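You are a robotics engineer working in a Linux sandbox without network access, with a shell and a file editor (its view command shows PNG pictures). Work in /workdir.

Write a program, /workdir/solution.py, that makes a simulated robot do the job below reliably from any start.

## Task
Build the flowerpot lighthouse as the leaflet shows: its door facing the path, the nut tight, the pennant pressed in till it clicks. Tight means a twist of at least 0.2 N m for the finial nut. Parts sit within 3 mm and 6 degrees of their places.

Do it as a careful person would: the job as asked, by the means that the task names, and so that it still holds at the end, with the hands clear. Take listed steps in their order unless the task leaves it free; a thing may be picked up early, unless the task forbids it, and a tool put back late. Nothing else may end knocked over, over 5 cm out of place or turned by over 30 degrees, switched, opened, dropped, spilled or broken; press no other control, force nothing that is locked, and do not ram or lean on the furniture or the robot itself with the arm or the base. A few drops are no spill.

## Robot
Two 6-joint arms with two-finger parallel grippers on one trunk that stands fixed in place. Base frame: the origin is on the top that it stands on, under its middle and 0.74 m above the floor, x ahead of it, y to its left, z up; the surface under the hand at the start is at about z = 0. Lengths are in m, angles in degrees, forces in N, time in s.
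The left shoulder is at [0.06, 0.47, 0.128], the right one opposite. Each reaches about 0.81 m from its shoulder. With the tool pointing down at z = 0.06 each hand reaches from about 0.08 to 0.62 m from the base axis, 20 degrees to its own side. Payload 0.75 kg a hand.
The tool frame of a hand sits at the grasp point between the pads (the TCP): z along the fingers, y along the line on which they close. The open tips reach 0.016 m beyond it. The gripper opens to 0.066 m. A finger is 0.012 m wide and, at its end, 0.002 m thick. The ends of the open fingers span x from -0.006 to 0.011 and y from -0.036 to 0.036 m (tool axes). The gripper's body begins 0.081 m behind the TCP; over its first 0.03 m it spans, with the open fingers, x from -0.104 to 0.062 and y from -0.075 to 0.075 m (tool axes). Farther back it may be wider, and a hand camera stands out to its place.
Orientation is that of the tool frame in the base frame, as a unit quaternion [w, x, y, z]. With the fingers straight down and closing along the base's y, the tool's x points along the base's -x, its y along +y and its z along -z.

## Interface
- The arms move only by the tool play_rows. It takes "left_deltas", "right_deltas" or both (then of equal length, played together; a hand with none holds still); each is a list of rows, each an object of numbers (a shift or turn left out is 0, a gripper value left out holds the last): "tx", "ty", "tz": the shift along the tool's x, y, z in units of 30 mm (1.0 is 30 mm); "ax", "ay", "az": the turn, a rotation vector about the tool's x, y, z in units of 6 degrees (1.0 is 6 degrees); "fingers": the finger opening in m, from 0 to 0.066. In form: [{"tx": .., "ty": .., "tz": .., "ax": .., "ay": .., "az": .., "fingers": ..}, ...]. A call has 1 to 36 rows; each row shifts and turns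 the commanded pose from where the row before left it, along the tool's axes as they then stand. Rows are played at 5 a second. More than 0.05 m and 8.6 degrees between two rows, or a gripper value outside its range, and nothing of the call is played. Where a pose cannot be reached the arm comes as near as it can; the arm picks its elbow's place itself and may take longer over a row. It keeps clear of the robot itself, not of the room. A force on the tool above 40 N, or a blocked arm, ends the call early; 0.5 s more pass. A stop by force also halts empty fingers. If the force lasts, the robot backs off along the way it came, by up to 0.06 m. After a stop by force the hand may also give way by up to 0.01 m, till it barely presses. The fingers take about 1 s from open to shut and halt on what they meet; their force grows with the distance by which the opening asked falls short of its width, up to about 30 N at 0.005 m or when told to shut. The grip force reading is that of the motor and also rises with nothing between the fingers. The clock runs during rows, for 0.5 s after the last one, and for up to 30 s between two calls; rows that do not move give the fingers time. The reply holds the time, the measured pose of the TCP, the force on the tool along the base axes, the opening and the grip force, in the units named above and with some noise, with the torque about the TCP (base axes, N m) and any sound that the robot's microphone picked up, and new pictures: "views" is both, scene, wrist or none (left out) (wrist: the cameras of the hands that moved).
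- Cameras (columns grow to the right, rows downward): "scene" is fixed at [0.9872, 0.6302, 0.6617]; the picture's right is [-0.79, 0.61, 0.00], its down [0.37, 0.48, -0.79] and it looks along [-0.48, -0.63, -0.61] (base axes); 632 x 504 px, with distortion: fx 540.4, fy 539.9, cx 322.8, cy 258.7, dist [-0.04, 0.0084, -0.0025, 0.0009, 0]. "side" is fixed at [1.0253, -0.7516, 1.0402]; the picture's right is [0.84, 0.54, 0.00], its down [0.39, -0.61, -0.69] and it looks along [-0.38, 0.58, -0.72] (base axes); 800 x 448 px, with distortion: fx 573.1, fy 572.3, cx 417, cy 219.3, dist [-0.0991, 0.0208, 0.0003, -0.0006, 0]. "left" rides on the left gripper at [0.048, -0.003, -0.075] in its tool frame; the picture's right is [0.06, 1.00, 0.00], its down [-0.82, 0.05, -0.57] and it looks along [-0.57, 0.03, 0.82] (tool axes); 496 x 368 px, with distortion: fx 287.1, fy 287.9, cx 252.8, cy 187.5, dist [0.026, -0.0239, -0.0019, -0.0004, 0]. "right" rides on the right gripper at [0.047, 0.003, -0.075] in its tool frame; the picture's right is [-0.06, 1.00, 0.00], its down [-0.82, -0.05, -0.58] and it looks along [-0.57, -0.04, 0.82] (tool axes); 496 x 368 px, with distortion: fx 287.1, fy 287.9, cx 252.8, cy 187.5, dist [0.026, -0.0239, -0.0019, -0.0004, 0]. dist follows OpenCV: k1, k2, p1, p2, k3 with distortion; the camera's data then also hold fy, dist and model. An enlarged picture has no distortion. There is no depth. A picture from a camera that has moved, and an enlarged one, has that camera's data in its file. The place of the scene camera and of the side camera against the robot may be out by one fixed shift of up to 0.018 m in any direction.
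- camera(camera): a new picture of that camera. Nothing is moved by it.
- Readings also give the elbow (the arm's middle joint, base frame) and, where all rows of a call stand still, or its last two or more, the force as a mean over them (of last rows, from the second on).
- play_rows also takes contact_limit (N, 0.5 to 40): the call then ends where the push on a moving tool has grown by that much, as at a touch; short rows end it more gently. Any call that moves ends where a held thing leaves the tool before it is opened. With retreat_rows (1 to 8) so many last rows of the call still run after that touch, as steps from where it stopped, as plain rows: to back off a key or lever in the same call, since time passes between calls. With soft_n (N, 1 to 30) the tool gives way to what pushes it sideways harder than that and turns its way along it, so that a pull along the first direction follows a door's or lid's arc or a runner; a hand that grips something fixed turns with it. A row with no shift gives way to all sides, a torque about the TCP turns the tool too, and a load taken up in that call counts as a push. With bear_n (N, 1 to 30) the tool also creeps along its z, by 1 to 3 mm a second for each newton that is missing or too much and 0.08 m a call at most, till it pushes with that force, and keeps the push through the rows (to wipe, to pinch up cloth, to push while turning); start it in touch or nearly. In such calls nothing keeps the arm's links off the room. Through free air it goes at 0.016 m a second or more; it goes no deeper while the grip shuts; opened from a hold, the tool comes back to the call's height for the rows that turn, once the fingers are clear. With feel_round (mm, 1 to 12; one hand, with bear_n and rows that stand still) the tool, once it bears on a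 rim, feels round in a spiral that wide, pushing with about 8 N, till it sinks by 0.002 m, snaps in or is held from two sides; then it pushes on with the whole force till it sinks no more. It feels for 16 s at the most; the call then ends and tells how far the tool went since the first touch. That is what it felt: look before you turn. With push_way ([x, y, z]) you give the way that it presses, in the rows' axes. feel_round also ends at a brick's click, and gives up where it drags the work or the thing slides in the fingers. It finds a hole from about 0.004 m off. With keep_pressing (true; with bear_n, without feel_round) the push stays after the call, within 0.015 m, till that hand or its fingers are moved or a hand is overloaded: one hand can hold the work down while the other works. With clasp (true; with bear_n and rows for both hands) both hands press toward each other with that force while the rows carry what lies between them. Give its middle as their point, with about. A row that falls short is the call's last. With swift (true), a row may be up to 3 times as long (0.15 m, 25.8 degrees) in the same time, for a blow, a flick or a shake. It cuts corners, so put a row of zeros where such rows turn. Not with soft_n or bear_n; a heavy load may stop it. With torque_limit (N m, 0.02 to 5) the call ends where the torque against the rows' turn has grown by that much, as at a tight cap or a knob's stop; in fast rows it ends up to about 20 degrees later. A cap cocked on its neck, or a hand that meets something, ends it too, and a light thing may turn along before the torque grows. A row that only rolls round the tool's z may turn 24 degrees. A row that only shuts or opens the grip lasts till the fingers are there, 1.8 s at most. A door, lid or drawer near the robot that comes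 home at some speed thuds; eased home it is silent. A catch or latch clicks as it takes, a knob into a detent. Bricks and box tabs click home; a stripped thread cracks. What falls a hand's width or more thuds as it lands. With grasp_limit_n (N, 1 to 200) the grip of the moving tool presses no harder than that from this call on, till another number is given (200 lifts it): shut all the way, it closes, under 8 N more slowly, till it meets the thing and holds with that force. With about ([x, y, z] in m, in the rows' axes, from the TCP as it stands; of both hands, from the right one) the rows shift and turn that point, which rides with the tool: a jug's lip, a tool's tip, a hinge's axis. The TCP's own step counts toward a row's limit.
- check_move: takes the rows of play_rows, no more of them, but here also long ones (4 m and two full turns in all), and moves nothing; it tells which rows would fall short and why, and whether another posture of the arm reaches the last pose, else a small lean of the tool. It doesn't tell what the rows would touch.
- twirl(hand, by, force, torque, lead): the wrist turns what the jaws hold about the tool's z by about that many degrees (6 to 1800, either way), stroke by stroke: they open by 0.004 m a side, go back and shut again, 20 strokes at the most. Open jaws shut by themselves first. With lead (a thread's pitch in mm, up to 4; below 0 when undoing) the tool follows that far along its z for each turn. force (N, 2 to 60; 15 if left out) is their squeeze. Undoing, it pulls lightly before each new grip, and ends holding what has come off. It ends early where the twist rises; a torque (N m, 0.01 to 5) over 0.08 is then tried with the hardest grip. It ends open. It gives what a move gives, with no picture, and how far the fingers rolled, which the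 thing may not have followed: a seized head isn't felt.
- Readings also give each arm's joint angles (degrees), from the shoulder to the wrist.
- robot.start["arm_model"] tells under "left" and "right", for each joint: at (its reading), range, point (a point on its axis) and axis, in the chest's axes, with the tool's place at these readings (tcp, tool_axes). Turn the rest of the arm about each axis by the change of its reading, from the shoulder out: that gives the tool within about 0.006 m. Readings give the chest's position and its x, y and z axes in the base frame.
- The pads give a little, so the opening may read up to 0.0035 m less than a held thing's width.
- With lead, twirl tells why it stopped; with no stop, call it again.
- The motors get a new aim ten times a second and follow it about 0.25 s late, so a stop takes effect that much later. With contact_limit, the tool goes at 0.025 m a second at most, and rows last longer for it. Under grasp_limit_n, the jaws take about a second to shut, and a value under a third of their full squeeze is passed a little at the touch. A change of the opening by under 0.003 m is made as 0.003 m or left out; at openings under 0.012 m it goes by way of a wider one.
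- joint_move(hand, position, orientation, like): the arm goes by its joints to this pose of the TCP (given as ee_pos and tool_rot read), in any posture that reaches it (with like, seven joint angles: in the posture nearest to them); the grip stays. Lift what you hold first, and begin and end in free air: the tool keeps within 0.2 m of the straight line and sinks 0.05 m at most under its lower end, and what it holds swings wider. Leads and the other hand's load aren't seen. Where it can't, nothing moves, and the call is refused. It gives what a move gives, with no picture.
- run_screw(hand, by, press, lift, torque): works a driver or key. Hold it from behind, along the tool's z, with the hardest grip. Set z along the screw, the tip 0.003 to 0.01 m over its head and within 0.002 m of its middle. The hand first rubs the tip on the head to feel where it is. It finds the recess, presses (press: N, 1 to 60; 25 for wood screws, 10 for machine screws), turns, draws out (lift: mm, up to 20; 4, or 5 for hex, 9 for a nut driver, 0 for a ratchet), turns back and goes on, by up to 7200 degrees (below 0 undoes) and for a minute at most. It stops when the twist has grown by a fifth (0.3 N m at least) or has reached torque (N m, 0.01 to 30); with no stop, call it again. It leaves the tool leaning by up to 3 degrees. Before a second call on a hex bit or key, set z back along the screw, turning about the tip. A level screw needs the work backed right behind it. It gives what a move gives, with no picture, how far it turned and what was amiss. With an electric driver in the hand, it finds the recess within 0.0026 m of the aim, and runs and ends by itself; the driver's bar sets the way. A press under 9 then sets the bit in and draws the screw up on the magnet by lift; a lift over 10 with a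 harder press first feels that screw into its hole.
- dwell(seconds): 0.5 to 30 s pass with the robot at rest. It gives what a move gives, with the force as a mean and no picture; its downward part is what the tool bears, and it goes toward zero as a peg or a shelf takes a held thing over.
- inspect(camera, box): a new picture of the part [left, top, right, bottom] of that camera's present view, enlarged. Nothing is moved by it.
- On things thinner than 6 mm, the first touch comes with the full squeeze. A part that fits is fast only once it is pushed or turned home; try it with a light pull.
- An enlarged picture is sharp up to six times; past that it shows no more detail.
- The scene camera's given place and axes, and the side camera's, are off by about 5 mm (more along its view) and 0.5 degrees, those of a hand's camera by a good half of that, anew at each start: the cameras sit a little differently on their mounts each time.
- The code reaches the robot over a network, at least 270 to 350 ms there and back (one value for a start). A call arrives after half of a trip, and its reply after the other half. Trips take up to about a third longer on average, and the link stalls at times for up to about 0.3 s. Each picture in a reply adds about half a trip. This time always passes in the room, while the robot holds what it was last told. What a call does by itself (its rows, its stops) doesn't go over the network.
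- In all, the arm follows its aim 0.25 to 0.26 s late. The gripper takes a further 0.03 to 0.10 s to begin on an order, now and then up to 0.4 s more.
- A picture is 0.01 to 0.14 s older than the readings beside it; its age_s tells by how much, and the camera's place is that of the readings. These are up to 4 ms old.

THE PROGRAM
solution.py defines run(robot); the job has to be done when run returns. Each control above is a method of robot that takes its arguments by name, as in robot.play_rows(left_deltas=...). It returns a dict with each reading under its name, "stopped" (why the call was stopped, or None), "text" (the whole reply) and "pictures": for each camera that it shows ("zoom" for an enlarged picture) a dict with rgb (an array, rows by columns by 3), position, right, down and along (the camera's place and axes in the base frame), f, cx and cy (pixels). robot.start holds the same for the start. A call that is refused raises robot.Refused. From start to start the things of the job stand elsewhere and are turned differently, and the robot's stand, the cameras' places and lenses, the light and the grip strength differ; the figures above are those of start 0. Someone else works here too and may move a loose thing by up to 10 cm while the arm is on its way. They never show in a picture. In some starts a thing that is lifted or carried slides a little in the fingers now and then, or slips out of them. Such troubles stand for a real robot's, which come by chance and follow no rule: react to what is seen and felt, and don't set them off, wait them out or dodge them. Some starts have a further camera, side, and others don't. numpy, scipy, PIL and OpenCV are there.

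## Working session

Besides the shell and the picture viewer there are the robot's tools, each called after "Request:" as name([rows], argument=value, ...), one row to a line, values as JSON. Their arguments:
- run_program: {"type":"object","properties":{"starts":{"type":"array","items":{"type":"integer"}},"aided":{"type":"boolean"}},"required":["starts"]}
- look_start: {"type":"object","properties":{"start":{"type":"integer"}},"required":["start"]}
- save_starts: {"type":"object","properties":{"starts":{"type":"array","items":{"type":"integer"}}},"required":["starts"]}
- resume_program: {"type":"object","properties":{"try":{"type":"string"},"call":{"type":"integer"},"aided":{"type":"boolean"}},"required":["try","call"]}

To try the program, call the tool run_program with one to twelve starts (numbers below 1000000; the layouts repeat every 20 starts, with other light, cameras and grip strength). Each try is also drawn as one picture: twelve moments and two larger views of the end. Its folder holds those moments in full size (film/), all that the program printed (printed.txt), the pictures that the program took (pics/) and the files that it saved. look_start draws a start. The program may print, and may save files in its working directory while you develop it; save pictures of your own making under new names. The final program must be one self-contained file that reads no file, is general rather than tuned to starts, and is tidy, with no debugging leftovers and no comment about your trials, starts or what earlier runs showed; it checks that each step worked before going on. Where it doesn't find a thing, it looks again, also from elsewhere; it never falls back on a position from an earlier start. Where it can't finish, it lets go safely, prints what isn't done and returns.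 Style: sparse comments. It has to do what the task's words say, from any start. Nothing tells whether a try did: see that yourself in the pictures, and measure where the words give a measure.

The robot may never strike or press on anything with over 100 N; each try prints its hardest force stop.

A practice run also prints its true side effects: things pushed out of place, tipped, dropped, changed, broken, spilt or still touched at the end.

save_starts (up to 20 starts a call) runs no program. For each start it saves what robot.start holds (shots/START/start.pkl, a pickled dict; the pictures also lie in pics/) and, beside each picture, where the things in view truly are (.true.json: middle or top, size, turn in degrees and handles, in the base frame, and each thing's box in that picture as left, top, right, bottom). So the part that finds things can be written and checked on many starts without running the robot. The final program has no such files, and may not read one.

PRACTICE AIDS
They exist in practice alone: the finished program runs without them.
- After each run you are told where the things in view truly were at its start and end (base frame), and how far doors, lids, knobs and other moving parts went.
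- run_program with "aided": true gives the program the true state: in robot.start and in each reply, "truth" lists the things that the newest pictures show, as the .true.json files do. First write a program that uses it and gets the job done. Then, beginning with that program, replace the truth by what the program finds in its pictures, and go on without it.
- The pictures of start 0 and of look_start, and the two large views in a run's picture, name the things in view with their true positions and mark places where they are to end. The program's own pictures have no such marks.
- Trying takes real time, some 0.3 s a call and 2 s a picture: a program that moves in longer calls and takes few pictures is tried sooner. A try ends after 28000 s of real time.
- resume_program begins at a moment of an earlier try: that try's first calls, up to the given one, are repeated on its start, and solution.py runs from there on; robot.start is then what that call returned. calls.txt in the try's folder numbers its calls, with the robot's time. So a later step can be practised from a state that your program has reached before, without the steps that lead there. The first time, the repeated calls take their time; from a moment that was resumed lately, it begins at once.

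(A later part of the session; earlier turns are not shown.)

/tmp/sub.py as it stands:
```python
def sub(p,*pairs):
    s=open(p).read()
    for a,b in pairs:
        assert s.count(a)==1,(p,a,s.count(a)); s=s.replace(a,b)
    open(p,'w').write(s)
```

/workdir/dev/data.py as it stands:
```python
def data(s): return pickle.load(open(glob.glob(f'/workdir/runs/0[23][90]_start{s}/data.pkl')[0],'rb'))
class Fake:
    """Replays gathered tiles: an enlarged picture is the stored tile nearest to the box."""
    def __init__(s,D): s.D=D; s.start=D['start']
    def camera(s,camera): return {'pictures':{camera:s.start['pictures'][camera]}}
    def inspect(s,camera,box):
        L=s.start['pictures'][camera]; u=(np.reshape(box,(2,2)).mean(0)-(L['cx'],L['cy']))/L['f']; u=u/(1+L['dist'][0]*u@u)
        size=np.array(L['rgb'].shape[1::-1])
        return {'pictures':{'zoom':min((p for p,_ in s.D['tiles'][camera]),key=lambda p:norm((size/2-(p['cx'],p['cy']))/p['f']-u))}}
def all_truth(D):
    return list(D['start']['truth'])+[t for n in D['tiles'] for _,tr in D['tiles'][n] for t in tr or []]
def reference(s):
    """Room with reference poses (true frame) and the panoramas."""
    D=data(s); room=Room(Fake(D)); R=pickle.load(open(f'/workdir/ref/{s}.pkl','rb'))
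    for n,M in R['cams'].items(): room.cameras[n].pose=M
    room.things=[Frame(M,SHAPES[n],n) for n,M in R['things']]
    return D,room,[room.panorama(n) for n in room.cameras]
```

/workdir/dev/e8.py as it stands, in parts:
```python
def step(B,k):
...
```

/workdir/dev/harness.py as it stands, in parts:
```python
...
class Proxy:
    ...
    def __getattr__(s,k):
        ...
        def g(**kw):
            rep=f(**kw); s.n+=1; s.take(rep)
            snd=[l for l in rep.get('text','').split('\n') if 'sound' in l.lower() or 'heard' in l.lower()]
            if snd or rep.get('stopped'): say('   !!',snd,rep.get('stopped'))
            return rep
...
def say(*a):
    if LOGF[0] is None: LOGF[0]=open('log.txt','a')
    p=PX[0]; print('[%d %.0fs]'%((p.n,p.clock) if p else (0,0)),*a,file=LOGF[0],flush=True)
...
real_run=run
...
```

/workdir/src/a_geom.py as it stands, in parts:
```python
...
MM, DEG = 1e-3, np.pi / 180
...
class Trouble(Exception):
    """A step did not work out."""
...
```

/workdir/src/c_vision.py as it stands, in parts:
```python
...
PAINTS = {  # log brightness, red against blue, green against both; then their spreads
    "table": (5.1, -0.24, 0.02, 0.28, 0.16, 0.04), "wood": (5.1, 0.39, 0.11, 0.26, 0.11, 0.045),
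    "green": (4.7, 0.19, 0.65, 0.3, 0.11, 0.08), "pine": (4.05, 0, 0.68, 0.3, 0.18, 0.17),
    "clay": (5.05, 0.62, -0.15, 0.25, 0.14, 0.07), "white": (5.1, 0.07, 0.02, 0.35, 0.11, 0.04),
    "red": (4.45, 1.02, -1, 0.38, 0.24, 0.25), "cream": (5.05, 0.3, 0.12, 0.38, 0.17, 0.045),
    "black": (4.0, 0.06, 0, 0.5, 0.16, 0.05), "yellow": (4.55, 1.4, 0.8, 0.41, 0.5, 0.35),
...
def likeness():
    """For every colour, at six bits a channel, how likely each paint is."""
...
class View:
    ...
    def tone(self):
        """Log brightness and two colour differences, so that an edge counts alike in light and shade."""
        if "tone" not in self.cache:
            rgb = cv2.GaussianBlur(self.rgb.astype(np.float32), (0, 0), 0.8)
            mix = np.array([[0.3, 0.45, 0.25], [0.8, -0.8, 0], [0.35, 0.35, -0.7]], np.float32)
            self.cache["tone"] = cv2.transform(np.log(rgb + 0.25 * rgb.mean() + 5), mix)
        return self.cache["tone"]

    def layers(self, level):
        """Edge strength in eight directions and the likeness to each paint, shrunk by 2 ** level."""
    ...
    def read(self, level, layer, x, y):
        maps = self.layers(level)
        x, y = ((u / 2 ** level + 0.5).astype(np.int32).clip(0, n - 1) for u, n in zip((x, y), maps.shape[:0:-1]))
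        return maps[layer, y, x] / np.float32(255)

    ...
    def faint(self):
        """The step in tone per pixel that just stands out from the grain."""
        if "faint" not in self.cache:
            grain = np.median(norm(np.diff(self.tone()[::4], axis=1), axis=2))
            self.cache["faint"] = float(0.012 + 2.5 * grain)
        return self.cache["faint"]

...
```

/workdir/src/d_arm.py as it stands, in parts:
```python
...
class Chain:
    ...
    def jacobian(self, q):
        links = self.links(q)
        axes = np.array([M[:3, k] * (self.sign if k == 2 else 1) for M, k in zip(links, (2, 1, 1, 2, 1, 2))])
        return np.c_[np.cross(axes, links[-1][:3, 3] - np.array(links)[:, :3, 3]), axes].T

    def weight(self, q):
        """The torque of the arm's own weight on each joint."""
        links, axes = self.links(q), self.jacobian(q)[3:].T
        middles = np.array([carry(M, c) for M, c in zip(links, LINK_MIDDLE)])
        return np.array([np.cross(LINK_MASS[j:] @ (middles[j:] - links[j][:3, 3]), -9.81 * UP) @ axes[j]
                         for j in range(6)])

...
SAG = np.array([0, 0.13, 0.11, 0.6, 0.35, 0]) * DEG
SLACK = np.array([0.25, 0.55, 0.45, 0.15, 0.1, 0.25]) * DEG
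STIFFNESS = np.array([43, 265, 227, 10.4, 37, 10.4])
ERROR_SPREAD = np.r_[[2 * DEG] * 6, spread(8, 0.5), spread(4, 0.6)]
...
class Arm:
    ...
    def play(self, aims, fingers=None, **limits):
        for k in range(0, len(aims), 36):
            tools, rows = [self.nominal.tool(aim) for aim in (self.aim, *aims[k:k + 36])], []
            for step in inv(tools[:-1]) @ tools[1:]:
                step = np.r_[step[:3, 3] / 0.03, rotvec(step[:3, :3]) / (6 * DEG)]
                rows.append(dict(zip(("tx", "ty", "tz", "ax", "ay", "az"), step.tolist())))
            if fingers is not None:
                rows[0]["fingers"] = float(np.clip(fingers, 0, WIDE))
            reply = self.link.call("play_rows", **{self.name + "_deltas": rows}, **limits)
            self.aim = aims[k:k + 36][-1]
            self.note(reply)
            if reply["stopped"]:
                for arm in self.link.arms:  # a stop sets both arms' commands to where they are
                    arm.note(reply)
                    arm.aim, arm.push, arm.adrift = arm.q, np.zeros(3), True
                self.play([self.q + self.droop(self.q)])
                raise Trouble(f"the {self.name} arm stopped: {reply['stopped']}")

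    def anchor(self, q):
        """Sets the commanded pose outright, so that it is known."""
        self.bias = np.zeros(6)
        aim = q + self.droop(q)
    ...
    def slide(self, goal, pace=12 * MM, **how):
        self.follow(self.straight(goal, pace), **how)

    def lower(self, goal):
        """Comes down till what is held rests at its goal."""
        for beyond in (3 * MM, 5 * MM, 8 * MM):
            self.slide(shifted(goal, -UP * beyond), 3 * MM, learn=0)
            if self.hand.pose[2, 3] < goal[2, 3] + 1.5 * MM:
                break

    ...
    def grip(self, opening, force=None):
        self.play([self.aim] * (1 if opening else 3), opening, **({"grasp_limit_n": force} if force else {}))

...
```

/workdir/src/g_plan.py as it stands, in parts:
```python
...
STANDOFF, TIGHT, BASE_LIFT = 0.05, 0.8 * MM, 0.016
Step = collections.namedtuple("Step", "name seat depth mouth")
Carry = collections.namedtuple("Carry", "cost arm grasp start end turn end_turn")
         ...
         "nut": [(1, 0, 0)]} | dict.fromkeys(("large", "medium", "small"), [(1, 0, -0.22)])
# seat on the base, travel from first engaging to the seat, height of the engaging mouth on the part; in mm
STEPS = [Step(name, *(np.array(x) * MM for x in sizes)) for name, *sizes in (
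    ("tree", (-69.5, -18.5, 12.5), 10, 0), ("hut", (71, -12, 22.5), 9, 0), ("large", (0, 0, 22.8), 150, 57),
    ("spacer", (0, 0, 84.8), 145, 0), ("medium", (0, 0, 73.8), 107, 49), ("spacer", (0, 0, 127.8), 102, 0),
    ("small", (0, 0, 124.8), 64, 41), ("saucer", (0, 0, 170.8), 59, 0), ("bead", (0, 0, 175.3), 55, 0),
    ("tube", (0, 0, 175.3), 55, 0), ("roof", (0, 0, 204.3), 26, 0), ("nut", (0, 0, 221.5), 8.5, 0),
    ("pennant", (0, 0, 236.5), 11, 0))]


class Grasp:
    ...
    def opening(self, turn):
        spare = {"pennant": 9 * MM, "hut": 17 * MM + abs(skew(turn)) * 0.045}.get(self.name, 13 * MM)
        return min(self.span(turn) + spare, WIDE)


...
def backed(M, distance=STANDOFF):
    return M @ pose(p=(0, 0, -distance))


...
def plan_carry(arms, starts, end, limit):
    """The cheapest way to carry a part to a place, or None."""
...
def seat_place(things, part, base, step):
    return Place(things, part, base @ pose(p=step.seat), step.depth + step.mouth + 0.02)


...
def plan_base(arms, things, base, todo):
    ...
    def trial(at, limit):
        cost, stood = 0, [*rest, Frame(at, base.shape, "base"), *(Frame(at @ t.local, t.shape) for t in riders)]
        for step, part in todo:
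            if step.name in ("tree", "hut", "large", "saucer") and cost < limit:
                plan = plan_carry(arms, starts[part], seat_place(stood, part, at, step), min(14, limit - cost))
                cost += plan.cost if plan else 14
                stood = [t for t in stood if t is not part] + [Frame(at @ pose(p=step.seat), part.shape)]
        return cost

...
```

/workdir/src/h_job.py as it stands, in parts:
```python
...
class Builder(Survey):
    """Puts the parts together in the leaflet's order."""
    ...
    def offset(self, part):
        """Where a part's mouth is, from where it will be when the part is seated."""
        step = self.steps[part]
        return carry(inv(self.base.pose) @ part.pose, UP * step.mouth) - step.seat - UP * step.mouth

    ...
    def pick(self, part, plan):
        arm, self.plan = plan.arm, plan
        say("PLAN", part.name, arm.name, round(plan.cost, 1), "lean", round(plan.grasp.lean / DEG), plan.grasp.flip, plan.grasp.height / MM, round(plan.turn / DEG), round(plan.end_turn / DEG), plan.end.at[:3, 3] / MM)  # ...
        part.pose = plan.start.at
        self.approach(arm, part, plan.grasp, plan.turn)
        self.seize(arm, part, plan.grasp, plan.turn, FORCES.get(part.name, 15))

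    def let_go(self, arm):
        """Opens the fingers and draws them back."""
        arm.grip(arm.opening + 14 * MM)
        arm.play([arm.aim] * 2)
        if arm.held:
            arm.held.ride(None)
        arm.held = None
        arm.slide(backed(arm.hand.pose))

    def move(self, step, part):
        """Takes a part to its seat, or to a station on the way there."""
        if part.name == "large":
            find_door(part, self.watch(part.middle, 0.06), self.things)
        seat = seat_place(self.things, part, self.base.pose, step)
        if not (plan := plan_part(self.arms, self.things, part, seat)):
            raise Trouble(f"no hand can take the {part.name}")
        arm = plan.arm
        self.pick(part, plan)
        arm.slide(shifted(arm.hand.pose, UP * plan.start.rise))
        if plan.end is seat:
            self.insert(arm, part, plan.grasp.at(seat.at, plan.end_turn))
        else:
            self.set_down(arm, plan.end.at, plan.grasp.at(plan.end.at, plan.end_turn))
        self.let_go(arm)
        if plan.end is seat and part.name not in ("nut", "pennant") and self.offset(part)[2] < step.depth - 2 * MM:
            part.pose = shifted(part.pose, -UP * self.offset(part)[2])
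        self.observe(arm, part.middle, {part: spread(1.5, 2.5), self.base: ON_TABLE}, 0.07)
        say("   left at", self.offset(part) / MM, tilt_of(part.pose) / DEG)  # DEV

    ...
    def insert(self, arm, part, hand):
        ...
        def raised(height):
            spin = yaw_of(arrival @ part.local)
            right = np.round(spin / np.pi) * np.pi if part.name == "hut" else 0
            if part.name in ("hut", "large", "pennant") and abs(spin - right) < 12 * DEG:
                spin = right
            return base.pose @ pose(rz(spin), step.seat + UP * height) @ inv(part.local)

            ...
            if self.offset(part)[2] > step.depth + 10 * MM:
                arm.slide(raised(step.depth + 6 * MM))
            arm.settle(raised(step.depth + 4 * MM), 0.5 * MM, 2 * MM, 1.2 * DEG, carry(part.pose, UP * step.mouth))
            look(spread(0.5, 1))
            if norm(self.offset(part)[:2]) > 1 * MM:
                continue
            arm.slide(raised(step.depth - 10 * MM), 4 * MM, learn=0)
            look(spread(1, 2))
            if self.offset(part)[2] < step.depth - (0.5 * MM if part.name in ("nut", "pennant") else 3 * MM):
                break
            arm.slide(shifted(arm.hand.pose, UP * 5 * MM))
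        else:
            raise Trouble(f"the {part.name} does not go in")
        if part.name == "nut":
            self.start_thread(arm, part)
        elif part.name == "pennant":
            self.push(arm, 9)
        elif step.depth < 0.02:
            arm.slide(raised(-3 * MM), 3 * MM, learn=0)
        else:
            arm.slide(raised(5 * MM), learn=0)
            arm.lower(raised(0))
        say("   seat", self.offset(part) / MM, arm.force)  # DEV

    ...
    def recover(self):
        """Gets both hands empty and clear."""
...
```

```bash
cd /workdir && cat src/c_vision.py
```

```text
# ---------------------------------------------------------------- fitting shapes to pictures

PAINTS = {  # log brightness, red against blue, green against both; then their spreads
    "table": (5.1, -0.24, 0.02, 0.28, 0.16, 0.04), "wood": (5.1, 0.39, 0.11, 0.26, 0.11, 0.045),
    "green": (4.7, 0.19, 0.65, 0.3, 0.11, 0.08), "pine": (4.05, 0, 0.68, 0.3, 0.18, 0.17),
    "clay": (5.05, 0.62, -0.15, 0.25, 0.14, 0.07), "white": (5.1, 0.07, 0.02, 0.35, 0.11, 0.04),
    "red": (4.45, 1.02, -1, 0.38, 0.24, 0.25), "cream": (5.05, 0.3, 0.12, 0.38, 0.17, 0.045),
    "black": (4.0, 0.06, 0, 0.5, 0.16, 0.05), "yellow": (4.55, 1.4, 0.8, 0.41, 0.5, 0.35),
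    "birch": (4.8, 0.29, 0.01, 0.36, 0.18, 0.05), "blue": (4.65, -0.82, -0.14, 0.28, 0.25, 0.07),
    "brass": (4.75, 0.8, 0.35, 0.48, 0.36, 0.16), "brown": (4.65, 0.53, 0.01, 0.35, 0.14, 0.05),
}
LAYER = {paint: 8 + k for k, paint in enumerate(PAINTS)}


@functools.cache
def likeness():
    """For every colour, at six bits a channel, how likely each paint is."""
    r, g, b = np.log(np.indices((64, 64, 64), np.float32).reshape(3, -1) * 4 + 11.5)
    tone = np.c_[(r + g + b) / 3, r - b, 2 * g - r - b]
    odds = np.array([(1 + np.sum(((tone - p[:3]) / p[3:]) ** 2, 1) / 8) ** -5.5 / np.prod(p[3:]) ** 0.5
                     for p in PAINTS.values()])
    return (255 * np.sqrt(odds / (odds.max(0) + 0.02))).astype(np.uint8)


class Frame:
    """The pose of a camera, of a hand or, with a shape, of a thing; it rides along with its parent."""

    def __init__(self, at, shape=None, name="", parent=None):
        self.shape, self.name, self.parent = shape, name, parent
        self.pose = at

    @property
    def pose(self):
        return self.parent.pose @ self.local if self.parent else self.local

    @pose.setter
    def pose(self, at):
        self.local = inv(self.parent.pose) @ at if self.parent else np.array(at)

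    @property
    def middle(self):
        return carry(self.pose, self.shape.middle) if self.shape else self.pose[:3, 3]

    def ride(self, parent):
        at, self.parent = self.pose, parent
        self.pose = at

    def lineage(self):
        return [self] + (self.parent.lineage() if self.parent else [])

    def distance(self, points):
        at = self.pose
        return self.shape.distance((points - at[:3, 3]) @ at[:3, :3])


def covariance(sigma, axes=np.eye(3), lever=np.zeros(3)):
    """The covariance of a frame's nudge, from standard deviations along some axes at a point away from its origin."""
    T = np.block([[axes, np.cross(lever, axes.T).T], [np.zeros((3, 3)), axes]]) * sigma
    return T @ T.T


def camera_pose(picture):
    axes = np.c_[picture["right"], picture["down"], picture["along"]]
    return pose(Rotation.from_matrix(axes).as_matrix(), picture["position"])


class View:
    """An undistorted picture, its camera's frame and the things that are known to stand in the way."""

    def __init__(self, picture, camera, screens=()):
        self.camera, self.screens = camera, list(screens)
        self.f = np.array([picture["f"], picture.get("fy", picture["f"])])
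        self.c = np.array([picture["cx"], picture["cy"]])
        self.rgb = np.ascontiguousarray(picture["rgb"])
        if picture.get("dist") is not None:
            K = np.array([[self.f[0], 0, self.c[0]], [0, self.f[1], self.c[1]], [0, 0, 1]])
            self.rgb = cv2.undistort(self.rgb, K, np.array(picture["dist"], float))
        self.size = np.array(self.rgb.shape[1::-1])
        self.cache = {}

    def frozen(self):
        """This view, no longer tied to the arms."""
        self.screens = [Frame(screen.pose, screen.shape) for screen in self.screens]
        self.camera = Frame(self.camera.pose) if self.camera.parent else self.camera
        return self

    @property
    def eye(self):
        return self.camera.pose[:3, 3]

    def local(self, points):
        return (points - self.eye) @ self.camera.pose[:3, :3]

    def project(self, points):
        p = self.local(points)
        return p[..., :2] / np.maximum(p[..., 2:], 1e-3) * self.f + self.c

    def ray(self, pixel):
        return unit(self.camera.pose[:3, :3] @ np.r_[(pixel - self.c) / self.f, 1])

    def on_level(self, pixel, z):
        ray = self.ray(pixel)
        return self.eye + ray * (z - self.eye[2]) / ray[2]

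    def shows(self, points, margin=3):
        u = self.project(points)
        return ((u > margin) & (u < self.size - 1 - margin)).all(-1) & (self.local(points)[..., 2] > 0.02)

    def pixel(self, point):
        """The width of a pixel at that point."""
        return max(self.local(point)[2], 0.04) / self.f[0]

    def tone(self):
        """Log brightness and two colour differences, so that an edge counts alike in light and shade."""
        if "tone" not in self.cache:
            rgb = cv2.GaussianBlur(self.rgb.astype(np.float32), (0, 0), 0.8)
            mix = np.array([[0.3, 0.45, 0.25], [0.8, -0.8, 0], [0.35, 0.35, -0.7]], np.float32)
            self.cache["tone"] = cv2.transform(np.log(rgb + 0.25 * rgb.mean() + 5), mix)
        return self.cache["tone"]

    def layers(self, level):
        """Edge strength in eight directions and the likeness to each paint, shrunk by 2 ** level."""
        if level not in self.cache:
            if level == 0:
                gx, gy = (cv2.Sobel(self.tone(), cv2.CV_32F, *d, scale=1 / 8) for d in ((1, 0), (0, 1)))
                xx, xy, yy = (cv2.transform(a * b, np.ones((1, 3))) for a, b in ((gx, gx), (gx, gy), (gy, gy)))
                power = xx + yy + 1e-9
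                strength = 255 * power / (power + self.faint() ** 2)
                c2, s2 = (xx - yy) / power, 2 * xy / power
                maps = [(strength * np.maximum(c2 * float(np.cos(a)) + s2 * float(np.sin(a)), 0)).astype(np.uint8)
                        for a in np.arange(8) * np.pi / 4]
                colour = (cv2.GaussianBlur(self.rgb, (0, 0), 0.8) >> 2) @ np.array([4096, 64, 1], np.int32)
                maps += [table[colour] for table in likeness()]
            else:
                maps = [cv2.pyrDown(cv2.dilate(m, np.ones((3, 3))) if k < 8 else m)
                        for k, m in enumerate(self.layers(level - 1))]
            self.cache[level] = np.array(maps)
        return self.cache[level]

    def read(self, level, layer, x, y):
        maps = self.layers(level)
        x, y = ((u / 2 ** level + 0.5).astype(np.int32).clip(0, n - 1) for u, n in zip((x, y), maps.shape[:0:-1]))
        return maps[layer, y, x] / np.float32(255)

    def nearby(self, level, layer, points, radius):
        """The most that a layer shows round each point."""
        width = 2 * int(radius / self.pixel(points.mean(0)) / 2 ** level + 0.5) + 1
        most = cv2.dilate(self.layers(level)[layer], np.ones((width, width)))
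        x, y = (self.project(points) / 2 ** level + 0.5).astype(int).clip(0, np.array(most.shape[::-1]) - 1).T
        return most[y, x] / 255

    def faint(self):
        """The step in tone per pixel that just stands out from the grain."""
        if "faint" not in self.cache:
            grain = np.median(norm(np.diff(self.tone()[::4], axis=1), axis=2))
            self.cache["faint"] = float(0.012 + 2.5 * grain)
        return self.cache["faint"]

    def unhidden(self, points, things, own=None):
        keep = self.shows(points)
        for thing in list(things) + self.screens:
            k = np.flatnonzero(keep)
            ray, to = unit(points[k] - self.eye), thing.middle - self.eye
            k = k[to @ to - (ray @ to) ** 2 < thing.shape.size ** 2]
            if len(k):
                back = inv(thing.pose)
                depth = 0.3 * MM if thing is own else -0.2 * MM
                keep[k] = ~thing.shape.hides(carry(back, points[k]), carry(back, self.eye), depth)
        return keep

    def outline(self, thing, others=(), count=260):
        """Points on the visible edges of a thing, and the edges' normals in the picture."""
        if not self.shows(thing.middle, -thing.shape.size / self.pixel(thing.middle)):
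            return np.zeros((0, 3)), np.zeros((0, 2))
        pitch = max(3 * self.pixel(thing.middle), thing.shape.size * 16 / count)
        points, tangents = thing.shape.outline(carry(inv(thing.pose), self.eye), pitch)
        points, tangents = carry(thing.pose, points), tangents @ thing.pose[:3, :3].T
        keep = self.unhidden(points, [thing] + [o for o in others if o is not thing], thing)
        keep &= np.abs(np.sum(tangents * unit(points - self.eye), 1)) < 0.97
        points, tangents = points[keep], tangents[keep]
        along = unit(self.project(points + tangents * 1e-4) - self.project(points))
        return points, along[:, ::-1] * [1, -1]

    def painted(self, thing, others=(), count=60):
        """Points on the visible faces of a thing, and the layers of their paints."""
        points, normals, paints = thing.shape.skin(thing.shape.size / 8)
        points, normals = carry(thing.pose, points), normals @ thing.pose[:3, :3].T
        facing = np.sum(normals * unit(self.eye - points), 1) * np.isin(paints, list(PAINTS))
        k = np.flatnonzero(facing > np.arange(len(points)) * 0.618 % 1 * max(facing.clip(0).sum() / count, 1))
        k = k[self.unhidden(points[k], [thing] + [o for o in others if o is not thing], thing)]
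        return points[k], np.array([LAYER[paint] for paint in paints[k]], int)

    def cues(self, thing, others=(), count=120):
        """Points of a thing, and the layers that should be bright where they fall."""
        (edges, normals), (faces, paints) = self.outline(thing, others, count), self.painted(thing, others, count / 3)
        ways = np.round(np.arctan2(normals[:, 1], normals[:, 0]) * 8 / np.pi).astype(int) % 8
        return np.vstack([edges, faces]), np.r_[ways, paints]

    def find_edges(self, points, normals, reach):
        """For each point the offset in pixels of the likeliest edge along its normal, and how clear that is."""
        steps = np.arange(-np.ceil(reach) - 2, np.ceil(reach) + 3)
        line = self.project(points)[:, None] + normals[:, None] * steps[:, None]
        across = normals[:, None, ::-1] * [1.3, -1.3]
        tone = sum(cv2.remap(self.tone(), (line + k * across).astype(np.float32), None, cv2.INTER_LINEAR,
                             borderMode=cv2.BORDER_REPLICATE) for k in (-1, 0, 1)) / 3
        slope = norm(tone[:, 2:] - tone[:, :-2], axis=2) / 2
        before, mid, after, steps = slope[:, :-2], slope[:, 1:-1], slope[:, 2:], steps[2:-2]
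        clear = mid ** 2 / (mid ** 2 + self.faint() ** 2) * ((mid >= before) & (mid > after))
        best = np.arange(len(points)), np.argmax(clear * mid ** 0.25 * np.exp(-(steps / reach) ** 2), 1)
        fine = (after - before)[best] / (2 * (2 * mid - before - after)[best].clip(1e-6))
        return steps[best[1]] + fine.clip(-0.5, 0.5), clear[best]

    def pull(self, points, normals):
        """How fast each point moves along its normal in the picture as it moves in space."""
        p = self.local(points)
        n = normals * self.f / p[:, 2:]
        return np.c_[n, -np.sum(n * p[:, :2], 1) / p[:, 2]] @ self.camera.pose[:3, :3].T


def sway(frame, thing, view):
    """1 where moving the frame moves the thing in the view, -1 where it moves the camera, else 0."""
    return (frame in thing.lineage()) - (frame in view.camera.lineage())


def fit(things, views, free, others=(), reaches=(6, 4, 3, 2), means=None):
    """Moves the free frames (frame: spread or covariance of its prior) till the things lie on the views' edges."""
    slot = {frame: slice(6 * k, 6 * k + 6) for k, frame in enumerate(free)}
    means = {frame: frame.local for frame in free} | (means or {})
    prior = block_diag(*[inv(s if s.ndim == 2 else covariance(s)) for s in free.values()])
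    for reach in reaches:
        rows, offsets, weights = [np.zeros((0, len(prior)))], [[]], [[]]
        for view, thing in itertools.product(views, things):
            signs = {f: sway(f, thing, view) for f in free}
            if not any(signs.values()):
                continue
            points, normals = view.outline(thing, [*things, *others])
            if len(points) < 6:
                continue
            offset, clear = view.find_edges(points, normals, reach)
            pull, row = view.pull(points, normals), np.zeros((len(points), len(prior)))
            for frame, sign in signs.items():
                if sign:
                    row[:, slot[frame]] = sign * np.c_[pull, np.cross(points - frame.pose[:3, 3], pull)]
            noise = 0.5 + (0.15 * MM / view.pixel(thing.middle)) ** 2
            rows.append(row)
            offsets.append(offset)
            weights.append(clear / noise / (1 + len(points) / 60))
        J, offset, weight = np.vstack(rows), np.concatenate(offsets), np.concatenate(weights)
        home = np.concatenate([gap(f.pose, f.parent.pose @ means[f] if f.parent else means[f]) for f in free])
        step = np.zeros(len(prior))
        for scale in reach * np.array([1, 0.6, 0.4, 0.3]) + 0.3:
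            w = weight / (1 + ((offset - J @ step) / scale) ** 2) ** 2
            H = J.T @ (J * w[:, None]) + prior
            step = np.linalg.solve(H, J.T @ (w * offset) + prior @ home)
        for frame in sorted(free, key=lambda f: -len(f.lineage())):
            frame.pose = nudged(frame.pose, step[slot[frame]])
    doubt = inv(H)
    return {frame: doubt[s, s] for frame, s in slot.items()}


def match(thing, views, others=()):
    """The share of a thing's visible edges that the views bear out, and how many points of them were in view."""
    hits = [np.zeros(0)]
    for view in views:
        points, normals = view.outline(thing, others)
        if len(points):
            offset, clear = view.find_edges(points, normals, 3)
            hits.append(clear * np.exp(-(offset / (1.2 + 0.25 * MM / view.pixel(thing.middle))) ** 2))
    hits = np.concatenate(hits)
    return hits.sum() / (len(hits) + 10), len(hits)


def borne_out(things, views, others=()):
    """The share of some things' visible edges that the views bear out; what is hidden gets the benefit of the doubt."""
    scores, counts = np.array([match(thing, views, others) for thing in things]).T
    return (scores @ (counts + 10) + 5) / (counts.sum() + 10)


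def tint(thing, views, others=()):
    """How well the colours of a thing's visible faces are borne out."""
    seen = [np.array([0.5])]
    for view in views:
        points, layers = view.painted(thing, others)
        seen.append(view.read(0, layers, *view.project(points).T))
    return np.concatenate(seen).mean()


def find_door(pot, views, others):
    """Turns the large pot's pose to where its blue door is seen, or else can hide; tells whether it was seen."""
    ring = (rz(np.arange(360) * DEG) @ DOOR_MIDLINE.T).transpose(0, 2, 1).reshape(-1, 3)
    points, normals = carry(pot.pose, ring), unit(unit(ring * [1, 1, 0]) + 0.23 * UP) @ pot.pose[:3, :3].T
    votes, weight = np.zeros(len(ring)), np.full(len(ring), 0.1)
    for view in views:
        w = (np.sum(normals * unit(view.eye - points), 1) - 0.25).clip(0) * MM / view.pixel(pot.middle)
        w *= view.unhidden(points, [t for t in others if t is not pot])
        x, y = view.project(points).round().clip(0, view.size - 1).astype(int).T
        red, _, blue = np.log(view.rgb[y, x] + 10.0).T
        votes, weight = votes + w * np.clip((blue - red - 0.35) / 0.25, -1, 1), weight + w
    profile = votes.reshape(360, -1).sum(1) / weight.reshape(360, -1).sum(1)
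    apart = np.abs(wrap(np.subtract.outer(*[np.arange(360) * DEG] * 2)))
    score = np.clip((16.5 * DEG - apart) / (2 * DEG), 0, 1) @ profile / 31
    seen = score.max() > 0.35
    turn = np.argmax(score if seen else score + 0.1 * np.cos(apart) @ profile / 100 - 0.1 * apart[0]) * DEG
    say("   door", round(score.max(), 2), round(wrap(turn) / DEG))  # DEV
    pot.pose = pot.pose @ pose(rz(turn))
    return seen


def hunt(frame, things, views, sigma, others=(), tries=600):
    """A coarse random search for the pose of one frame, a thing's or a camera's."""
    centre, sets = frame.middle, []
    for view in views:
        moving = [t for t in things if sway(frame, t, view)]
        found = [view.cues(t, [*things, *others]) for t in moving]
        if sum(len(p) for p, _ in found) > 5:
            points, layers = (np.concatenate(x) for x in zip(*found))
            k = RNG.permutation(len(points))[:300]
            pull = [view.pull(points[k], np.tile(axis, (len(k), 1))) for axis in np.eye(2)]
            J = np.array([np.c_[g, np.cross(points[k] - centre, g)] for g in pull]) * sway(frame, moving[0], view)
            sets.append((view, view.project(points[k]).T, (J * sigma).astype(np.float32), layers[k]))
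    if not sets:
        return
    cloud = RNG.normal(size=(3 * tries, 6)).astype(np.float32)
    cloud[0], width = 0, 0.4
    while True:
        score, blur = -0.004 * np.sum(cloud ** 2, 1), 0
        for view, u, J, layers in sets:
            jitter = width * np.sqrt(np.mean(J ** 2) * 6)
            level, blur = int(np.clip(np.log2(jitter / 1.2), 0, 4)), max(blur, jitter)
            seen = view.read(level, layers, u[0] + cloud @ J[0].T, u[1] + cloud @ J[1].T)
            score += seen.sum(1) / sum(len(s[3]) for s in sets)
        best = cloud[np.argsort(-score)[:tries // 25]]
        if blur < 1.2:
            break
        width *= 0.6
        cloud = np.vstack([best, best[RNG.integers(len(best), size=tries)]
                           + (RNG.normal(size=(tries, 6)) * width).astype(np.float32)])
    step = best[0] * sigma
    frame.pose = shifted(turned_about(frame.pose, rot(step[3:]), centre), step[:3])


def locate(frame, things, views, sigma, others=(), rounds=2, enough=0.75):
    """Searches for one frame's pose and fits it; keeps the best of some rounds and tells how well that matches."""
    start, best = frame.local, (-1, frame.local)
    for k in range(rounds + 1):
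        frame.local = start
        if k:
            hunt(frame, things, views, sigma, others)
        fit(things, views, {frame: sigma * 1.5}, others, means={frame: start})
        scores, counts = np.array([match(t, [v for v in views if sway(frame, t, v)], [*things, *others])
                                   for t in things]).T
        best = max(best, (scores @ counts / (counts.sum() + 1e-9), frame.local), key=lambda b: b[0])
        if best[0] > enough:
            break
    frame.local = best[1]
    return best[0]


# ---------------------------------------------------------------- searching the table

UPS = {  # the directions in a thing that can point up when it is at rest
    "hut": [UP, (1, 0, 0), (0, 1, 0), (-13, 0, -16), (1, 0, 3), (0, 1, 3)],
    "pennant": [UP] + [(-0.2, y, z) for y in (-1, 1) for z in (-0.3, 0, 0.3)],
} | dict.fromkeys(FIXTURES := ("base", "board", "leaflet", "rack"), [UP])
TWO_ENDED = ("spacer", "bead", "tube")
FLAT = np.array([1, 1, 0.02, 0.01, 0.01, 1])


def resting(name):
    tilts = np.array((0, 20, 90) if name in TWO_ENDED else (0, 20, 75, 105, 180)) * DEG
    for up in UPS.get(name, ry(tilts) @ UP):
        up = unit(np.array(up, float))
        count = 24 if name in UPS else 1 if abs(up[2]) > 0.99 else 8 if up[2] > 0.5 else 16
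        yield from rz(np.arange(count) * 2 * np.pi / count) @ swing(up, UP)


def lowest(shape, R):
    """Where a shape's origin is when it rests, so turned, on a floor with its middle over the origin."""
    return -R @ shape.middle * [1, 1, 0] - UP * (shape.skin(shape.size / 8)[0] @ R[2]).min()


def flipped(thing):
    return thing.pose @ turned_about(np.eye(4), ry(np.pi), thing.shape.middle)


def floor_under(points, things):
    z = np.zeros(len(points))
    for thing in things:
        if thing.name in ("board", "rack", "base"):
            low, high = thing.shape.solids[0].box
            local = carry(inv(thing.pose), points)[:, :2]
            z[((local > low[:2]) & (local < high[:2])).all(1)] = thing.pose[2, 3] + high[2]
    return z


def lay_flat(thing, others):
    """Sets a thing that seems to stand upright squarely on its floor; tells whether it did."""
    floor = floor_under(thing.middle[None], [t for t in others if t is not thing and thing.name != "board"])[0]
    if upright := tilt_of(thing.pose) < 5 * DEG and abs(thing.pose[2, 3] - floor) < 7 * MM:
        thing.pose = pose(rz(yaw_of(thing.pose)), (*thing.pose[:2, 3], floor))
    return upright


def quality(thing, views, others=()):
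    edges, count = match(thing, views, others)
    colour = 0.7 if thing.shape.clear else tint(thing, views, others)
    return edges ** 0.6 * colour ** 0.4 * count / (count + 8)


def search(name, views, area, others=(), tries=8):
    """The likeliest poses of a thing that rests somewhere in an area, as (quality, frame), the best first."""
    shape = SHAPES[name]
    step, skin = max(shape.size / 10, 2.5 * MM), shape.skin(shape.size / 8)
    levels = [int(np.clip(np.log2(step / view.pixel(np.array([0.5, 0, 0]))) + 0.3, 0, 5)) for view in views]
    spots = grid(*area, step)
    spots[:, 2] = floor_under(spots, others)
    middles = spots + UP * min(np.ptp(shape.box, axis=0).min() / 2, 0.02)
    solid = [t for t in others if t.name not in ("board", "rack")]
    seen = np.array([view.unhidden(middles, solid) for view in views])
    keep = seen.any(0)
    if not shape.clear:
        paints = [LAYER[p] for p in PAINTS if np.mean(skin[2] == p) > 0.08]
        near = [[view.nearby(level, paint, middles, radius) for paint in paints]
                for radius in (shape.size / 4, shape.size) for view, level in zip(views, levels)]
        inner, outer = np.reshape(near, (2, len(views), len(paints), -1)) > 0.55
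        keep &= (inner.any(1) | ~seen).all(0) & (outer & seen[:, None]).any(0).all(0)
    for thing in solid:
        keep &= thing.distance(middles) > 3 * MM
    cells, hits = (spots[:, :2] // 0.12) @ [100, 1], []
    for cell, R in itertools.product(np.unique(cells[keep]), list(resting(name))):
        k = np.flatnonzero(keep & (cells == cell))
        offset = lowest(shape, R)
        sample, score = Frame(pose(R, spots[k].mean(0) + offset), shape), 0
        for view, level, visible in zip(views, levels, seen):
            points, layers = view.cues(sample, (), 70)
            u = view.project(spots[k] + offset + R @ shape.middle)
            du = view.project(points) - view.project(sample.middle)
            share = view.read(level, layers, u[:, :1] + du[:, 0], u[:, 1:] + du[:, 1]).sum(1) / (len(du) + 3)
            score = score + np.where(visible[k], share, 0.45)
        hits.append((score.max(), pose(R, spots[k[score.argmax()]] + offset)))
    sigma, found, begun = spread(step / MM * 0.7, 8) * (FLAT if name in FIXTURES else 1), [], []
    for _, at in sorted(hits, key=lambda h: -h[0]):
        thing = Frame(at, shape, name)
        if sum(norm(thing.middle - middle) < shape.size * 0.7 for middle in begun) < tries / 2:
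            begun.append(thing.middle)
            hunt(thing, [thing], views, sigma, others, 300)
            fit([thing], views, {thing: sigma}, others)
            if name in TWO_ENDED and thing.pose[2, 2] < 0:
                thing.pose = flipped(thing)
            found.append((quality(thing, views, others), thing))
            if len(found) == tries:
                break
    return sorted(found, key=lambda f: -f[0])
```

```bash
cd /workdir && cat dev/tsurvey.py dev/load.py; free -m; cat /sys/fs/cgroup/memory.max /sys/fs/cgroup/memory.peak /sys/fs/cgroup/memory.events 2>/dev/null; df -h /workdir | tail -1; du -sh runs
```

```text
exec(open('/workdir/dev/load.py').read()); exec(open('/workdir/dev/data.py').read())
verbose='-v' in sys.argv
if not verbose: say=lambda *a:None
def LOG(room,tag,arm,views,things,score,d): TXT.append('%s%.2f'%(tag[0],score)); say(tag,score,d/spread(1,1))
def errors(room,D):
    T=true_things(all_truth(D)); b=[r for r in T if r.name=='base'][0]; M=b.pose@inv(room.base.pose); txt=''
    for t in room.things:
        c=[(norm(carry(M,t.middle)-r.middle)/MM,abs(min(tilt_of(t.pose)/DEG,180-tilt_of(t.pose)/DEG)-min(r.t['tilt'],180-r.t['tilt']))) for r in T if r.name==t.name and t.name in PARTS]
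        d,a=min(c,default=(0,0))
        if d>2 or a>5: txt+=' %s[%.0fmm %.0fd]'%(t.name,d,a)
    return txt
for s in [int(a) for a in sys.argv[1:] if a!='-v']:
    D=data(s); robot=Fake(D); room=Survey(robot); t0=time.process_time(); TXT=[]; queue={a.name:[w for w in D['wrist'] if w['arm']==a.name] for a in room.arms}; now={}
    def put(arm,w):
        now[arm.name]=w; k=room.arms.index(arm); arm.q,arm.opening=w['q'][k],w['opening'][k]; arm.arrange(arm.q,arm.opening)
    def travel(arm,q,*a):
        arm.chain=Chain(arm.sign,arm.errors); Q=queue[arm.name]
        while Q[0]['opening'][room.arms.index(arm)]<0.05: Q.pop(0)
        put(arm,Q.pop(0))
    def grip(arm,op):
        if op<WIDE and queue[arm.name][0]['opening'][room.arms.index(arm)]<0.05: put(arm,queue[arm.name].pop(0))
    room.travel=travel; room.park=lambda a:None; Arm.grip=grip; cam=robot.camera
    robot.camera=lambda camera:{'pictures':{camera:now[camera]['picture']}} if camera in now else cam(camera)
    def SURVEYED(room,views):
        TXT.append(errors(room,D)+' |')
        if len(views)<3: cv2.imwrite(f'/tmp/sv{s}.png',np.hstack([cv2.resize(o:=overlay(v,room.things),(int(o.shape[1]*900/o.shape[0]),900),interpolation=cv2.INTER_AREA) for v in views]))
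    try: room.survey()
    except Exception as e: print(traceback.format_exc()[-300:])
    res=[np.abs([gap(a.chain.tool(q)@a.camera.local,seen)/spread(1,1) for q,seen,_ in a.sightings]).max(0) for a in room.arms]
    print(s,'%.0fs'%(time.process_time()-t0),*TXT,'lost',[t.name for t in room.lost],'clutter',[(t.shape.box[:,:2]*100).round().ravel().tolist() for t in room.named('clutter')],'res',[(round(r[:3].max(),1),round(r[3:].max(),2)) for r in res],flush=True)
    pickle.dump(dict(cams={n:c.pose for n,c in room.cameras.items()},things=[(t.name,t.pose if t.name!='clutter' else t.shape.solids[0].corners) for t in room.things],errors=[a.errors for a in room.arms]),open(f'/workdir/ref/found{s}.pkl','wb'))
import os,glob
os.environ['OMP_NUM_THREADS']=os.environ['OPENBLAS_NUM_THREADS']='1'
for _f in sorted(glob.glob('/workdir/src/*.py'))+['/workdir/dev/harness.py','/workdir/dev/tools.py']: exec(compile(open(_f).read(),_f,'exec'))
LOGF[0]=sys.stdout
def offline(path):
    class R: start={}
    PX[0]=Proxy(R()); return RESTORE(path)
               total        used        free      shared  buff/cache   available
Mem:            3984         357        3397          13         476        3627
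Swap:              0           0           0
/dev/vda        252G  6.3G   75G   8% /
4.4G	runs
```

```bash
cd /workdir && python3 - <<'EOF'
exec(open('dev/sub.py').read())
sub('src/d_arm.py',("STIFFNESS = np.array([43, 265, 227, 10.4, 37, 10.4])","STIFFNESS = np.array([100, 250, 215, 62, 150, 50])"),
("""                raise Trouble(f"the {self.name} arm stopped: {reply['stopped']}")
""","""                raise Trouble(f"the {self.name} arm stopped: {reply['stopped']}")
            if "out of reach" in reply["text"]:  # the command was altered; the motors' torques tell how
                torques = np.r_[self.force, self.moment] @ self.nominal.jacobian(self.q)
                self.aim, self.adrift = self.q - SAG * self.nominal.weight(self.q) - torques / STIFFNESS, True
"""))
sub('src/g_plan.py',('Step = collections.namedtuple("Step", "name seat depth mouth")','Step = collections.namedtuple("Step", "name seat depth caught mouth")'),
("""# seat on the base, travel from first engaging to the seat, height of the engaging mouth on the part; in mm
STEPS = [Step(name, *(np.array(x) * MM for x in sizes)) for name, *sizes in (
    ("tree", (-69.5, -18.5, 12.5), 10, 0), ("hut", (71, -12, 22.5), 9, 0), ("large", (0, 0, 22.8), 150, 57),
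    ("spacer", (0, 0, 84.8), 145, 0), ("medium", (0, 0, 73.8), 107, 49), ("spacer", (0, 0, 127.8), 102, 0),
    ("small", (0, 0, 124.8), 64, 41), ("saucer", (0, 0, 170.8), 59, 0), ("bead", (0, 0, 175.3), 55, 0),
    ("tube", (0, 0, 175.3), 55, 0), ("roof", (0, 0, 204.3), 26, 0), ("nut", (0, 0, 221.5), 8.5, 0),
    ("pennant", (0, 0, 236.5), 11, 0))]
""","""# in mm: seat on the base; travel from first engaging to the seat; how much of that shows that the part has caught;
# height of the engaging mouth on the part
STEPS = [Step(name, *(np.array(x) * MM for x in sizes)) for name, *sizes in (
    ("tree", (-69.8, -18.2, 10.1), 12, 1.4, 0), ("hut", (71, -12, 22.2), 9, 1.4, 0),
    ("large", (0, 0, 22.8), 150, 3, 57), ("spacer", (0, 0, 84.8), 145, 3, 0), ("medium", (0, 0, 73.8), 107, 3, 49),
    ("spacer", (0, 0, 127.8), 102, 3, 0), ("small", (0, 0, 124.8), 64, 3, 41), ("saucer", (0, 0, 170.8), 59, 3, 0),
    ("bead", (0, 0, 175.3), 55, 3, 0), ("tube", (0, 0, 175.3), 55, 3, 0), ("roof", (0, 0, 204.3), 26, 3, 0),
    ("nut", (0, 0, 221.5), 8.5, 0.5, 0), ("pennant", (0, 0, 236.5), 11, 0.5, 0))]
"""),
("""                plan = plan_carry(arms, starts[part], seat_place(stood, part, at, step), min(14, limit - cost))
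                cost += plan.cost if plan else 14
""","""                seat = seat_place(stood, part, at, step)
                if plan := plan_carry(arms, starts[part], seat, min(5, limit - cost)):
                    cost += plan.cost
                else:
                    plan = limit - cost > 5 and plan_carry(arms, [seat], seat, min(18, 2 * (limit - cost - 5)))
                    cost += 5 + plan.cost / 2 if plan else 14
"""))
sub('src/h_job.py',("""            if self.offset(part)[2] < step.depth - (0.5 * MM if part.name in ("nut", "pennant") else 3 * MM):
""","""            if self.offset(part)[2] < step.depth - step.caught:
"""),
("""        elif step.depth < 0.02:
            arm.slide(raised(-3 * MM), 3 * MM, learn=0)
        else:
""","""        elif step.depth < 0.02:  # a peg finds its way best once the grip is eased
            arm.grip(arm.opening + 4 * MM)
            arm.play([arm.aim] * 2)
        else:
"""),
("""        if plan.end is seat and part.name not in ("nut", "pennant") and self.offset(part)[2] < step.depth - 2 * MM:
""","""        if plan.end is seat and part.name not in ("nut", "pennant"):
"""),
("""        arm.grip(arm.opening + 14 * MM)
""","""        arm.grip(max(arm.opening + 3 * MM, self.plan.grasp.opening(self.plan.turn)) if arm.held else arm.opening + 14 * MM)
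""") if 0 else ("""        arm.held = None
        arm.slide(backed(arm.hand.pose))""","""        arm.held = None
        arm.slide(backed(arm.hand.pose))"""))
sub('src/c_vision.py',("""                gx, gy = (cv2.Sobel(self.tone(), cv2.CV_32F, *d, scale=1 / 8) for d in ((1, 0), (0, 1)))
                xx, xy, yy = (cv2.transform(a * b, np.ones((1, 3))) for a, b in ((gx, gx), (gx, gy), (gy, gy)))
                power = xx + yy + 1e-9
                strength = 255 * power / (power + self.faint() ** 2)
                c2, s2 = (xx - yy) / power, 2 * xy / power
                maps = [(strength * np.maximum(c2 * float(np.cos(a)) + s2 * float(np.sin(a)), 0)).astype(np.uint8)
                        for a in np.arange(8) * np.pi / 4]
                colour = (cv2.GaussianBlur(self.rgb, (0, 0), 0.8) >> 2) @ np.array([4096, 64, 1], np.int32)
                maps += [table[colour] for table in likeness()]
            else:
                maps = [cv2.pyrDown(cv2.dilate(m, np.ones((3, 3))) if k < 8 else m)
                        for k, m in enumerate(self.layers(level - 1))]
            self.cache[level] = np.array(maps)
        return self.cache[level]
""","""                maps = np.empty((8 + len(PAINTS), *self.size[::-1]), np.uint8)
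                for top in range(0, self.size[1], 128):
                    band, skip = slice(max(top - 3, 0), top + 131), min(top, 3)
                    maps[:, top:top + 128] = self.band_layers(band)[:, skip:skip + 128]
            else:
                maps = np.array([cv2.pyrDown(cv2.dilate(m, np.ones((3, 3))) if k < 8 else m)
                                 for k, m in enumerate(self.layers(level - 1))])
            self.cache[level] = maps
        return self.cache[level]

    def band_layers(self, band):
        gx, gy = (cv2.Sobel(self.tone()[band], cv2.CV_32F, *d, scale=1 / 8) for d in ((1, 0), (0, 1)))
        xx, xy, yy = (cv2.transform(a * b, np.ones((1, 3))) for a, b in ((gx, gx), (gx, gy), (gy, gy)))
        power = xx + yy + 1e-9
        strength = 255 * power / (power + self.faint() ** 2)
        c2, s2 = (xx - yy) / power, 2 * xy / power
        edges = [(strength * np.maximum(c2 * float(np.cos(a)) + s2 * float(np.sin(a)), 0)).astype(np.uint8)
                 for a in np.arange(8) * np.pi / 4]
        colour = (cv2.GaussianBlur(self.rgb[band], (0, 0), 0.8) >> 2) @ np.array([4096, 64, 1], np.int32)
        return np.array(edges + [table[colour] for table in likeness()])
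"""),
("""    odds = np.array([(1 + np.sum(((tone - p[:3]) / p[3:]) ** 2, 1) / 8) ** -5.5 / np.prod(p[3:]) ** 0.5
                     for p in PAINTS.values()])
""","""    odds = np.array([(1 + np.sum(((tone - p[:3]) / p[3:]) ** 2, 1) / 8) ** -5.5 / np.prod(p[3:]) ** 0.5
                     for p in np.float32(list(PAINTS.values()))])
"""),
("""            rgb = cv2.GaussianBlur(self.rgb.astype(np.float32), (0, 0), 0.8)
            mix = np.array([[0.3, 0.45, 0.25], [0.8, -0.8, 0], [0.35, 0.35, -0.7]], np.float32)
            self.cache["tone"] = cv2.transform(np.log(rgb + 0.25 * rgb.mean() + 5), mix)
""","""            rgb = cv2.GaussianBlur(self.rgb.astype(np.float32), (0, 0), 0.8)
            rgb += 0.25 * rgb.mean() + 5
            mix = np.array([[0.3, 0.45, 0.25], [0.8, -0.8, 0], [0.35, 0.35, -0.7]], np.float32)
            self.cache["tone"] = cv2.transform(np.log(rgb, out=rgb), mix)
"""))
sub('dev/harness.py',("if 'sound' in l.lower() or 'heard' in l.lower()]","if not l.startswith(('clock','left_','right_','chest','left joints','right joints','truth')) and k not in('camera','inspect')]"),
("say('   !!',snd,rep.get('stopped'))","say('   !!',[l[:200] for l in snd][:3],rep.get('stopped'))"))
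EOF
python3 /tmp/mem.py; cat > dev/full.py <<'EOF'
LIMIT=dict(picks=5,troubles=5)
def limited():
    picks=collections.Counter(); pick,recover=Builder.pick,Builder.recover
    def p(s,part,plan):
        picks[part]+=1
        if picks[part]>LIMIT['picks']: raise RuntimeError('dev limit: picks')
        pick(s,part,plan)
    def r(s):
        picks['t']+=1
        if picks['t']>LIMIT['troubles']: raise RuntimeError('dev limit: troubles')
        recover(s)
    Builder.pick,Builder.recover=p,r
def dev_main(robot): limited(); real_run(robot)
EOF
cat runs/032_start*/review.txt | awk '$5>30' | python3 -c "
import sys,collections,numpy as np
D=collections.defaultdict(list)
for l in sys.stdin:
    a=l.split(); D[a[1]].append((float(a[2]),float(a[3])))
for k,v in D.items(): v=np.array(v); print(k,len(v),np.percentile(v[:,0],[0,5,50]).round(2),np.percentile(v[:,1],[0,5,50]).round(2))
"; grep -h "ALARM\|find " runs/032_start*/log.txt | cut -c1-160; grep -h "TROUBLE" runs/032_start*/log.txt | grep -v "reach its\|go in" | cut -c1-200
```

```text
loaded 82 peak 81
data 120 peak 119
likeness 148 peak 172
pano 149 peak 181
[array([1937, 1370]), array([1735, 1507])]
tone 180 peak 210
layers 260 peak 260
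tone 296 peak 295
layers 351 peak 350
base 352 peak 352
base 361 peak 361
pennant 368 peak 370
base 135 [0.04 0.75 0.81] [0.5  0.8  0.91]
large 102 [0.59 0.6  0.72] [0.72 0.76 0.9 ]
medium 84 [0.6  0.63 0.72] [0.75 0.76 0.96]
small 50 [0.56 0.57 0.74] [0.47 0.49 0.92]
saucer 106 [0.46 0.59 0.76] [0.82 0.84 0.91]
hut 79 [0.58 0.62 0.73] [0.63 0.64 0.87]
tree 134 [0.06 0.33 0.77] [0.1  0.84 0.94]
nut 102 [0.51 0.55 0.73] [0.35 0.45 0.72]
spacer 50 [0.63 0.69 0.73] [0.62 0.75 0.9 ]
tube 94 [0.59 0.65 0.75] [0.4  0.44 0.65]
roof 112 [0.59 0.61 0.73] [0.94 0.95 0.97]
pennant 76 [0.44 0.47 0.74] [0.59 0.6  0.89]
bead 103 [0.56 0.57 0.64] [0.68 0.71 0.84]
[276 617s]    ALARM base 0.16 0.72 440
[278 617s]    find base 0.83 [427.3 -26.  115.7] 0 was [426.3 -39.2 107.3] [(array([429., -21., 116.]), 23.0, 0)]
[278 617s]    ALARM tree 0.14 0.38 186
[280 617s]    find tree 0.83 [369.5 -69.4  41.8] 0 was [350.7 -63.8  42. ] [(array([371., -65.,  43.]), -42.0, 0)]
[536 1162s]    find tree 0.2 [363.7 -69.   43.5] 4 was [371.5 -68.1  38.1] [(array([ 373., -158.,   12.]), -84.0, 106)]
[538 1162s]    find tree 0.69 [ 371.6 -163.1   11. ] 106 was [371.5 -68.1  38.1] [(array([ 373., -158.,   12.]), -84.0, 106)]
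[95 233s]    ALARM base 0.04 0.73 432
[97 233s]    find base 0.85 [449.6   2.7 115.5] 0 was [429.5  10.8 105.1] [(array([448.,   2., 116.]), -139.0, 0)]
[725 1335s]    ALARM tree 0.09 0.38 173
[727 1335s]    find tree 0.37 [407.  -37.2  46.4] 11 was [409.4 -18.   34.4] [(array([398., -59.,  36.]), 179.0, 106)]
[729 1335s]    find tree 0.71 [397.8 -57.5  34.7] 106 was [409.4 -18.   34.4] [(array([398., -59.,  36.]), 179.0, 106)]
[63 114s]    ALARM nut 0.7 0.35 73
[65 114s]    find nut 0.75 [633.6 205.2  20.9] 0 was [633.6 205.3  21. ] [(array([629., 205.,  22.]), -160.0, 0)]
[141 343s]    ALARM tree 0.1 0.1 167
[143 343s]    find tree 0.86 [450.4 -51.   41.8] 0 was [385.2 -31.1  41.9] [(array([454., -50.,  43.]), 73.0, 0)]
[367 704s]    ALARM tree 0.33 0.92 194
[369 704s]    find tree 0.86 [450.6 -51.3  41.8] 0 was [452.2 -51.9  41.7] [(array([454., -50.,  43.]), 81.0, 0)]
[451 886s]    ALARM tree 0.33 0.84 221
[453 886s]    find tree 0.86 [459.6  -4.3  53.7] 0 was [460.9  -5.4  52.5] [(array([461.,  -8.,  55.]), 108.0, 0)]
[626 1222s]    ALARM tree 0.24 0.84 205
[628 1222s]    find tree 0.85 [459.9  -5.9  53.8] 1 was [460.4  -5.7  49. ] [(array([461., -10.,  55.]), 97.0, 1)]
[979 1880s]    ALARM tree 0.32 0.87 209
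[981 1880s]    find tree 0.85 [460.5  -4.5  53.7] 0 was [460.9  -4.1  49.9] [(array([462.,  -8.,  55.]), 87.0, 0)]
[1151 2198s]    ALARM tree 0.06 0.1 205
[1153 2198s]    find tree 0.19 [462.3 -17.4  34.3] 106 was [460.9  -4.4  48.8] [(array([472., -72.,  36.]), -20.0, 106)]
[1155 2198s]    find tree 0.73 [470.2 -68.2  34.8] 105 was [460.9  -4.4  48.8] [(array([472., -72.,  36.]), -20.0, 106)]
[271 603s] TROUBLE the base is not where it should be ['persist', 'mount', 'arrange_base', 'observe']
[525 1144s] TROUBLE the left arm stopped: stopped in row 10 (left hand): the held thing left the tool; the commanded pose is now the measured one ['persist', 'recover', 'give_back', 'set_down', 'lower
[538 1162s] TROUBLE no hand can take the tree ['persist', 'mount', 'move']
[544 1199s] TROUBLE no hand can take the tree ['persist', 'mount', 'move']
[550 1231s] TROUBLE no hand can take the tree ['persist', 'mount', 'move']
[556 1261s] TROUBLE no hand can take the tree ['persist', 'mount', 'move']
[90 218s] TROUBLE the base is not where it should be ['persist', 'mount', 'arrange_base', 'observe']
[702 1289s] TROUBLE the tree sits badly in the fingers ['persist', 'mount', 'move', 'insert']
[136 328s] TROUBLE the tree is not where it should be ['persist', 'mount', 'move', 'pick', 'approach', 'observe']
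```

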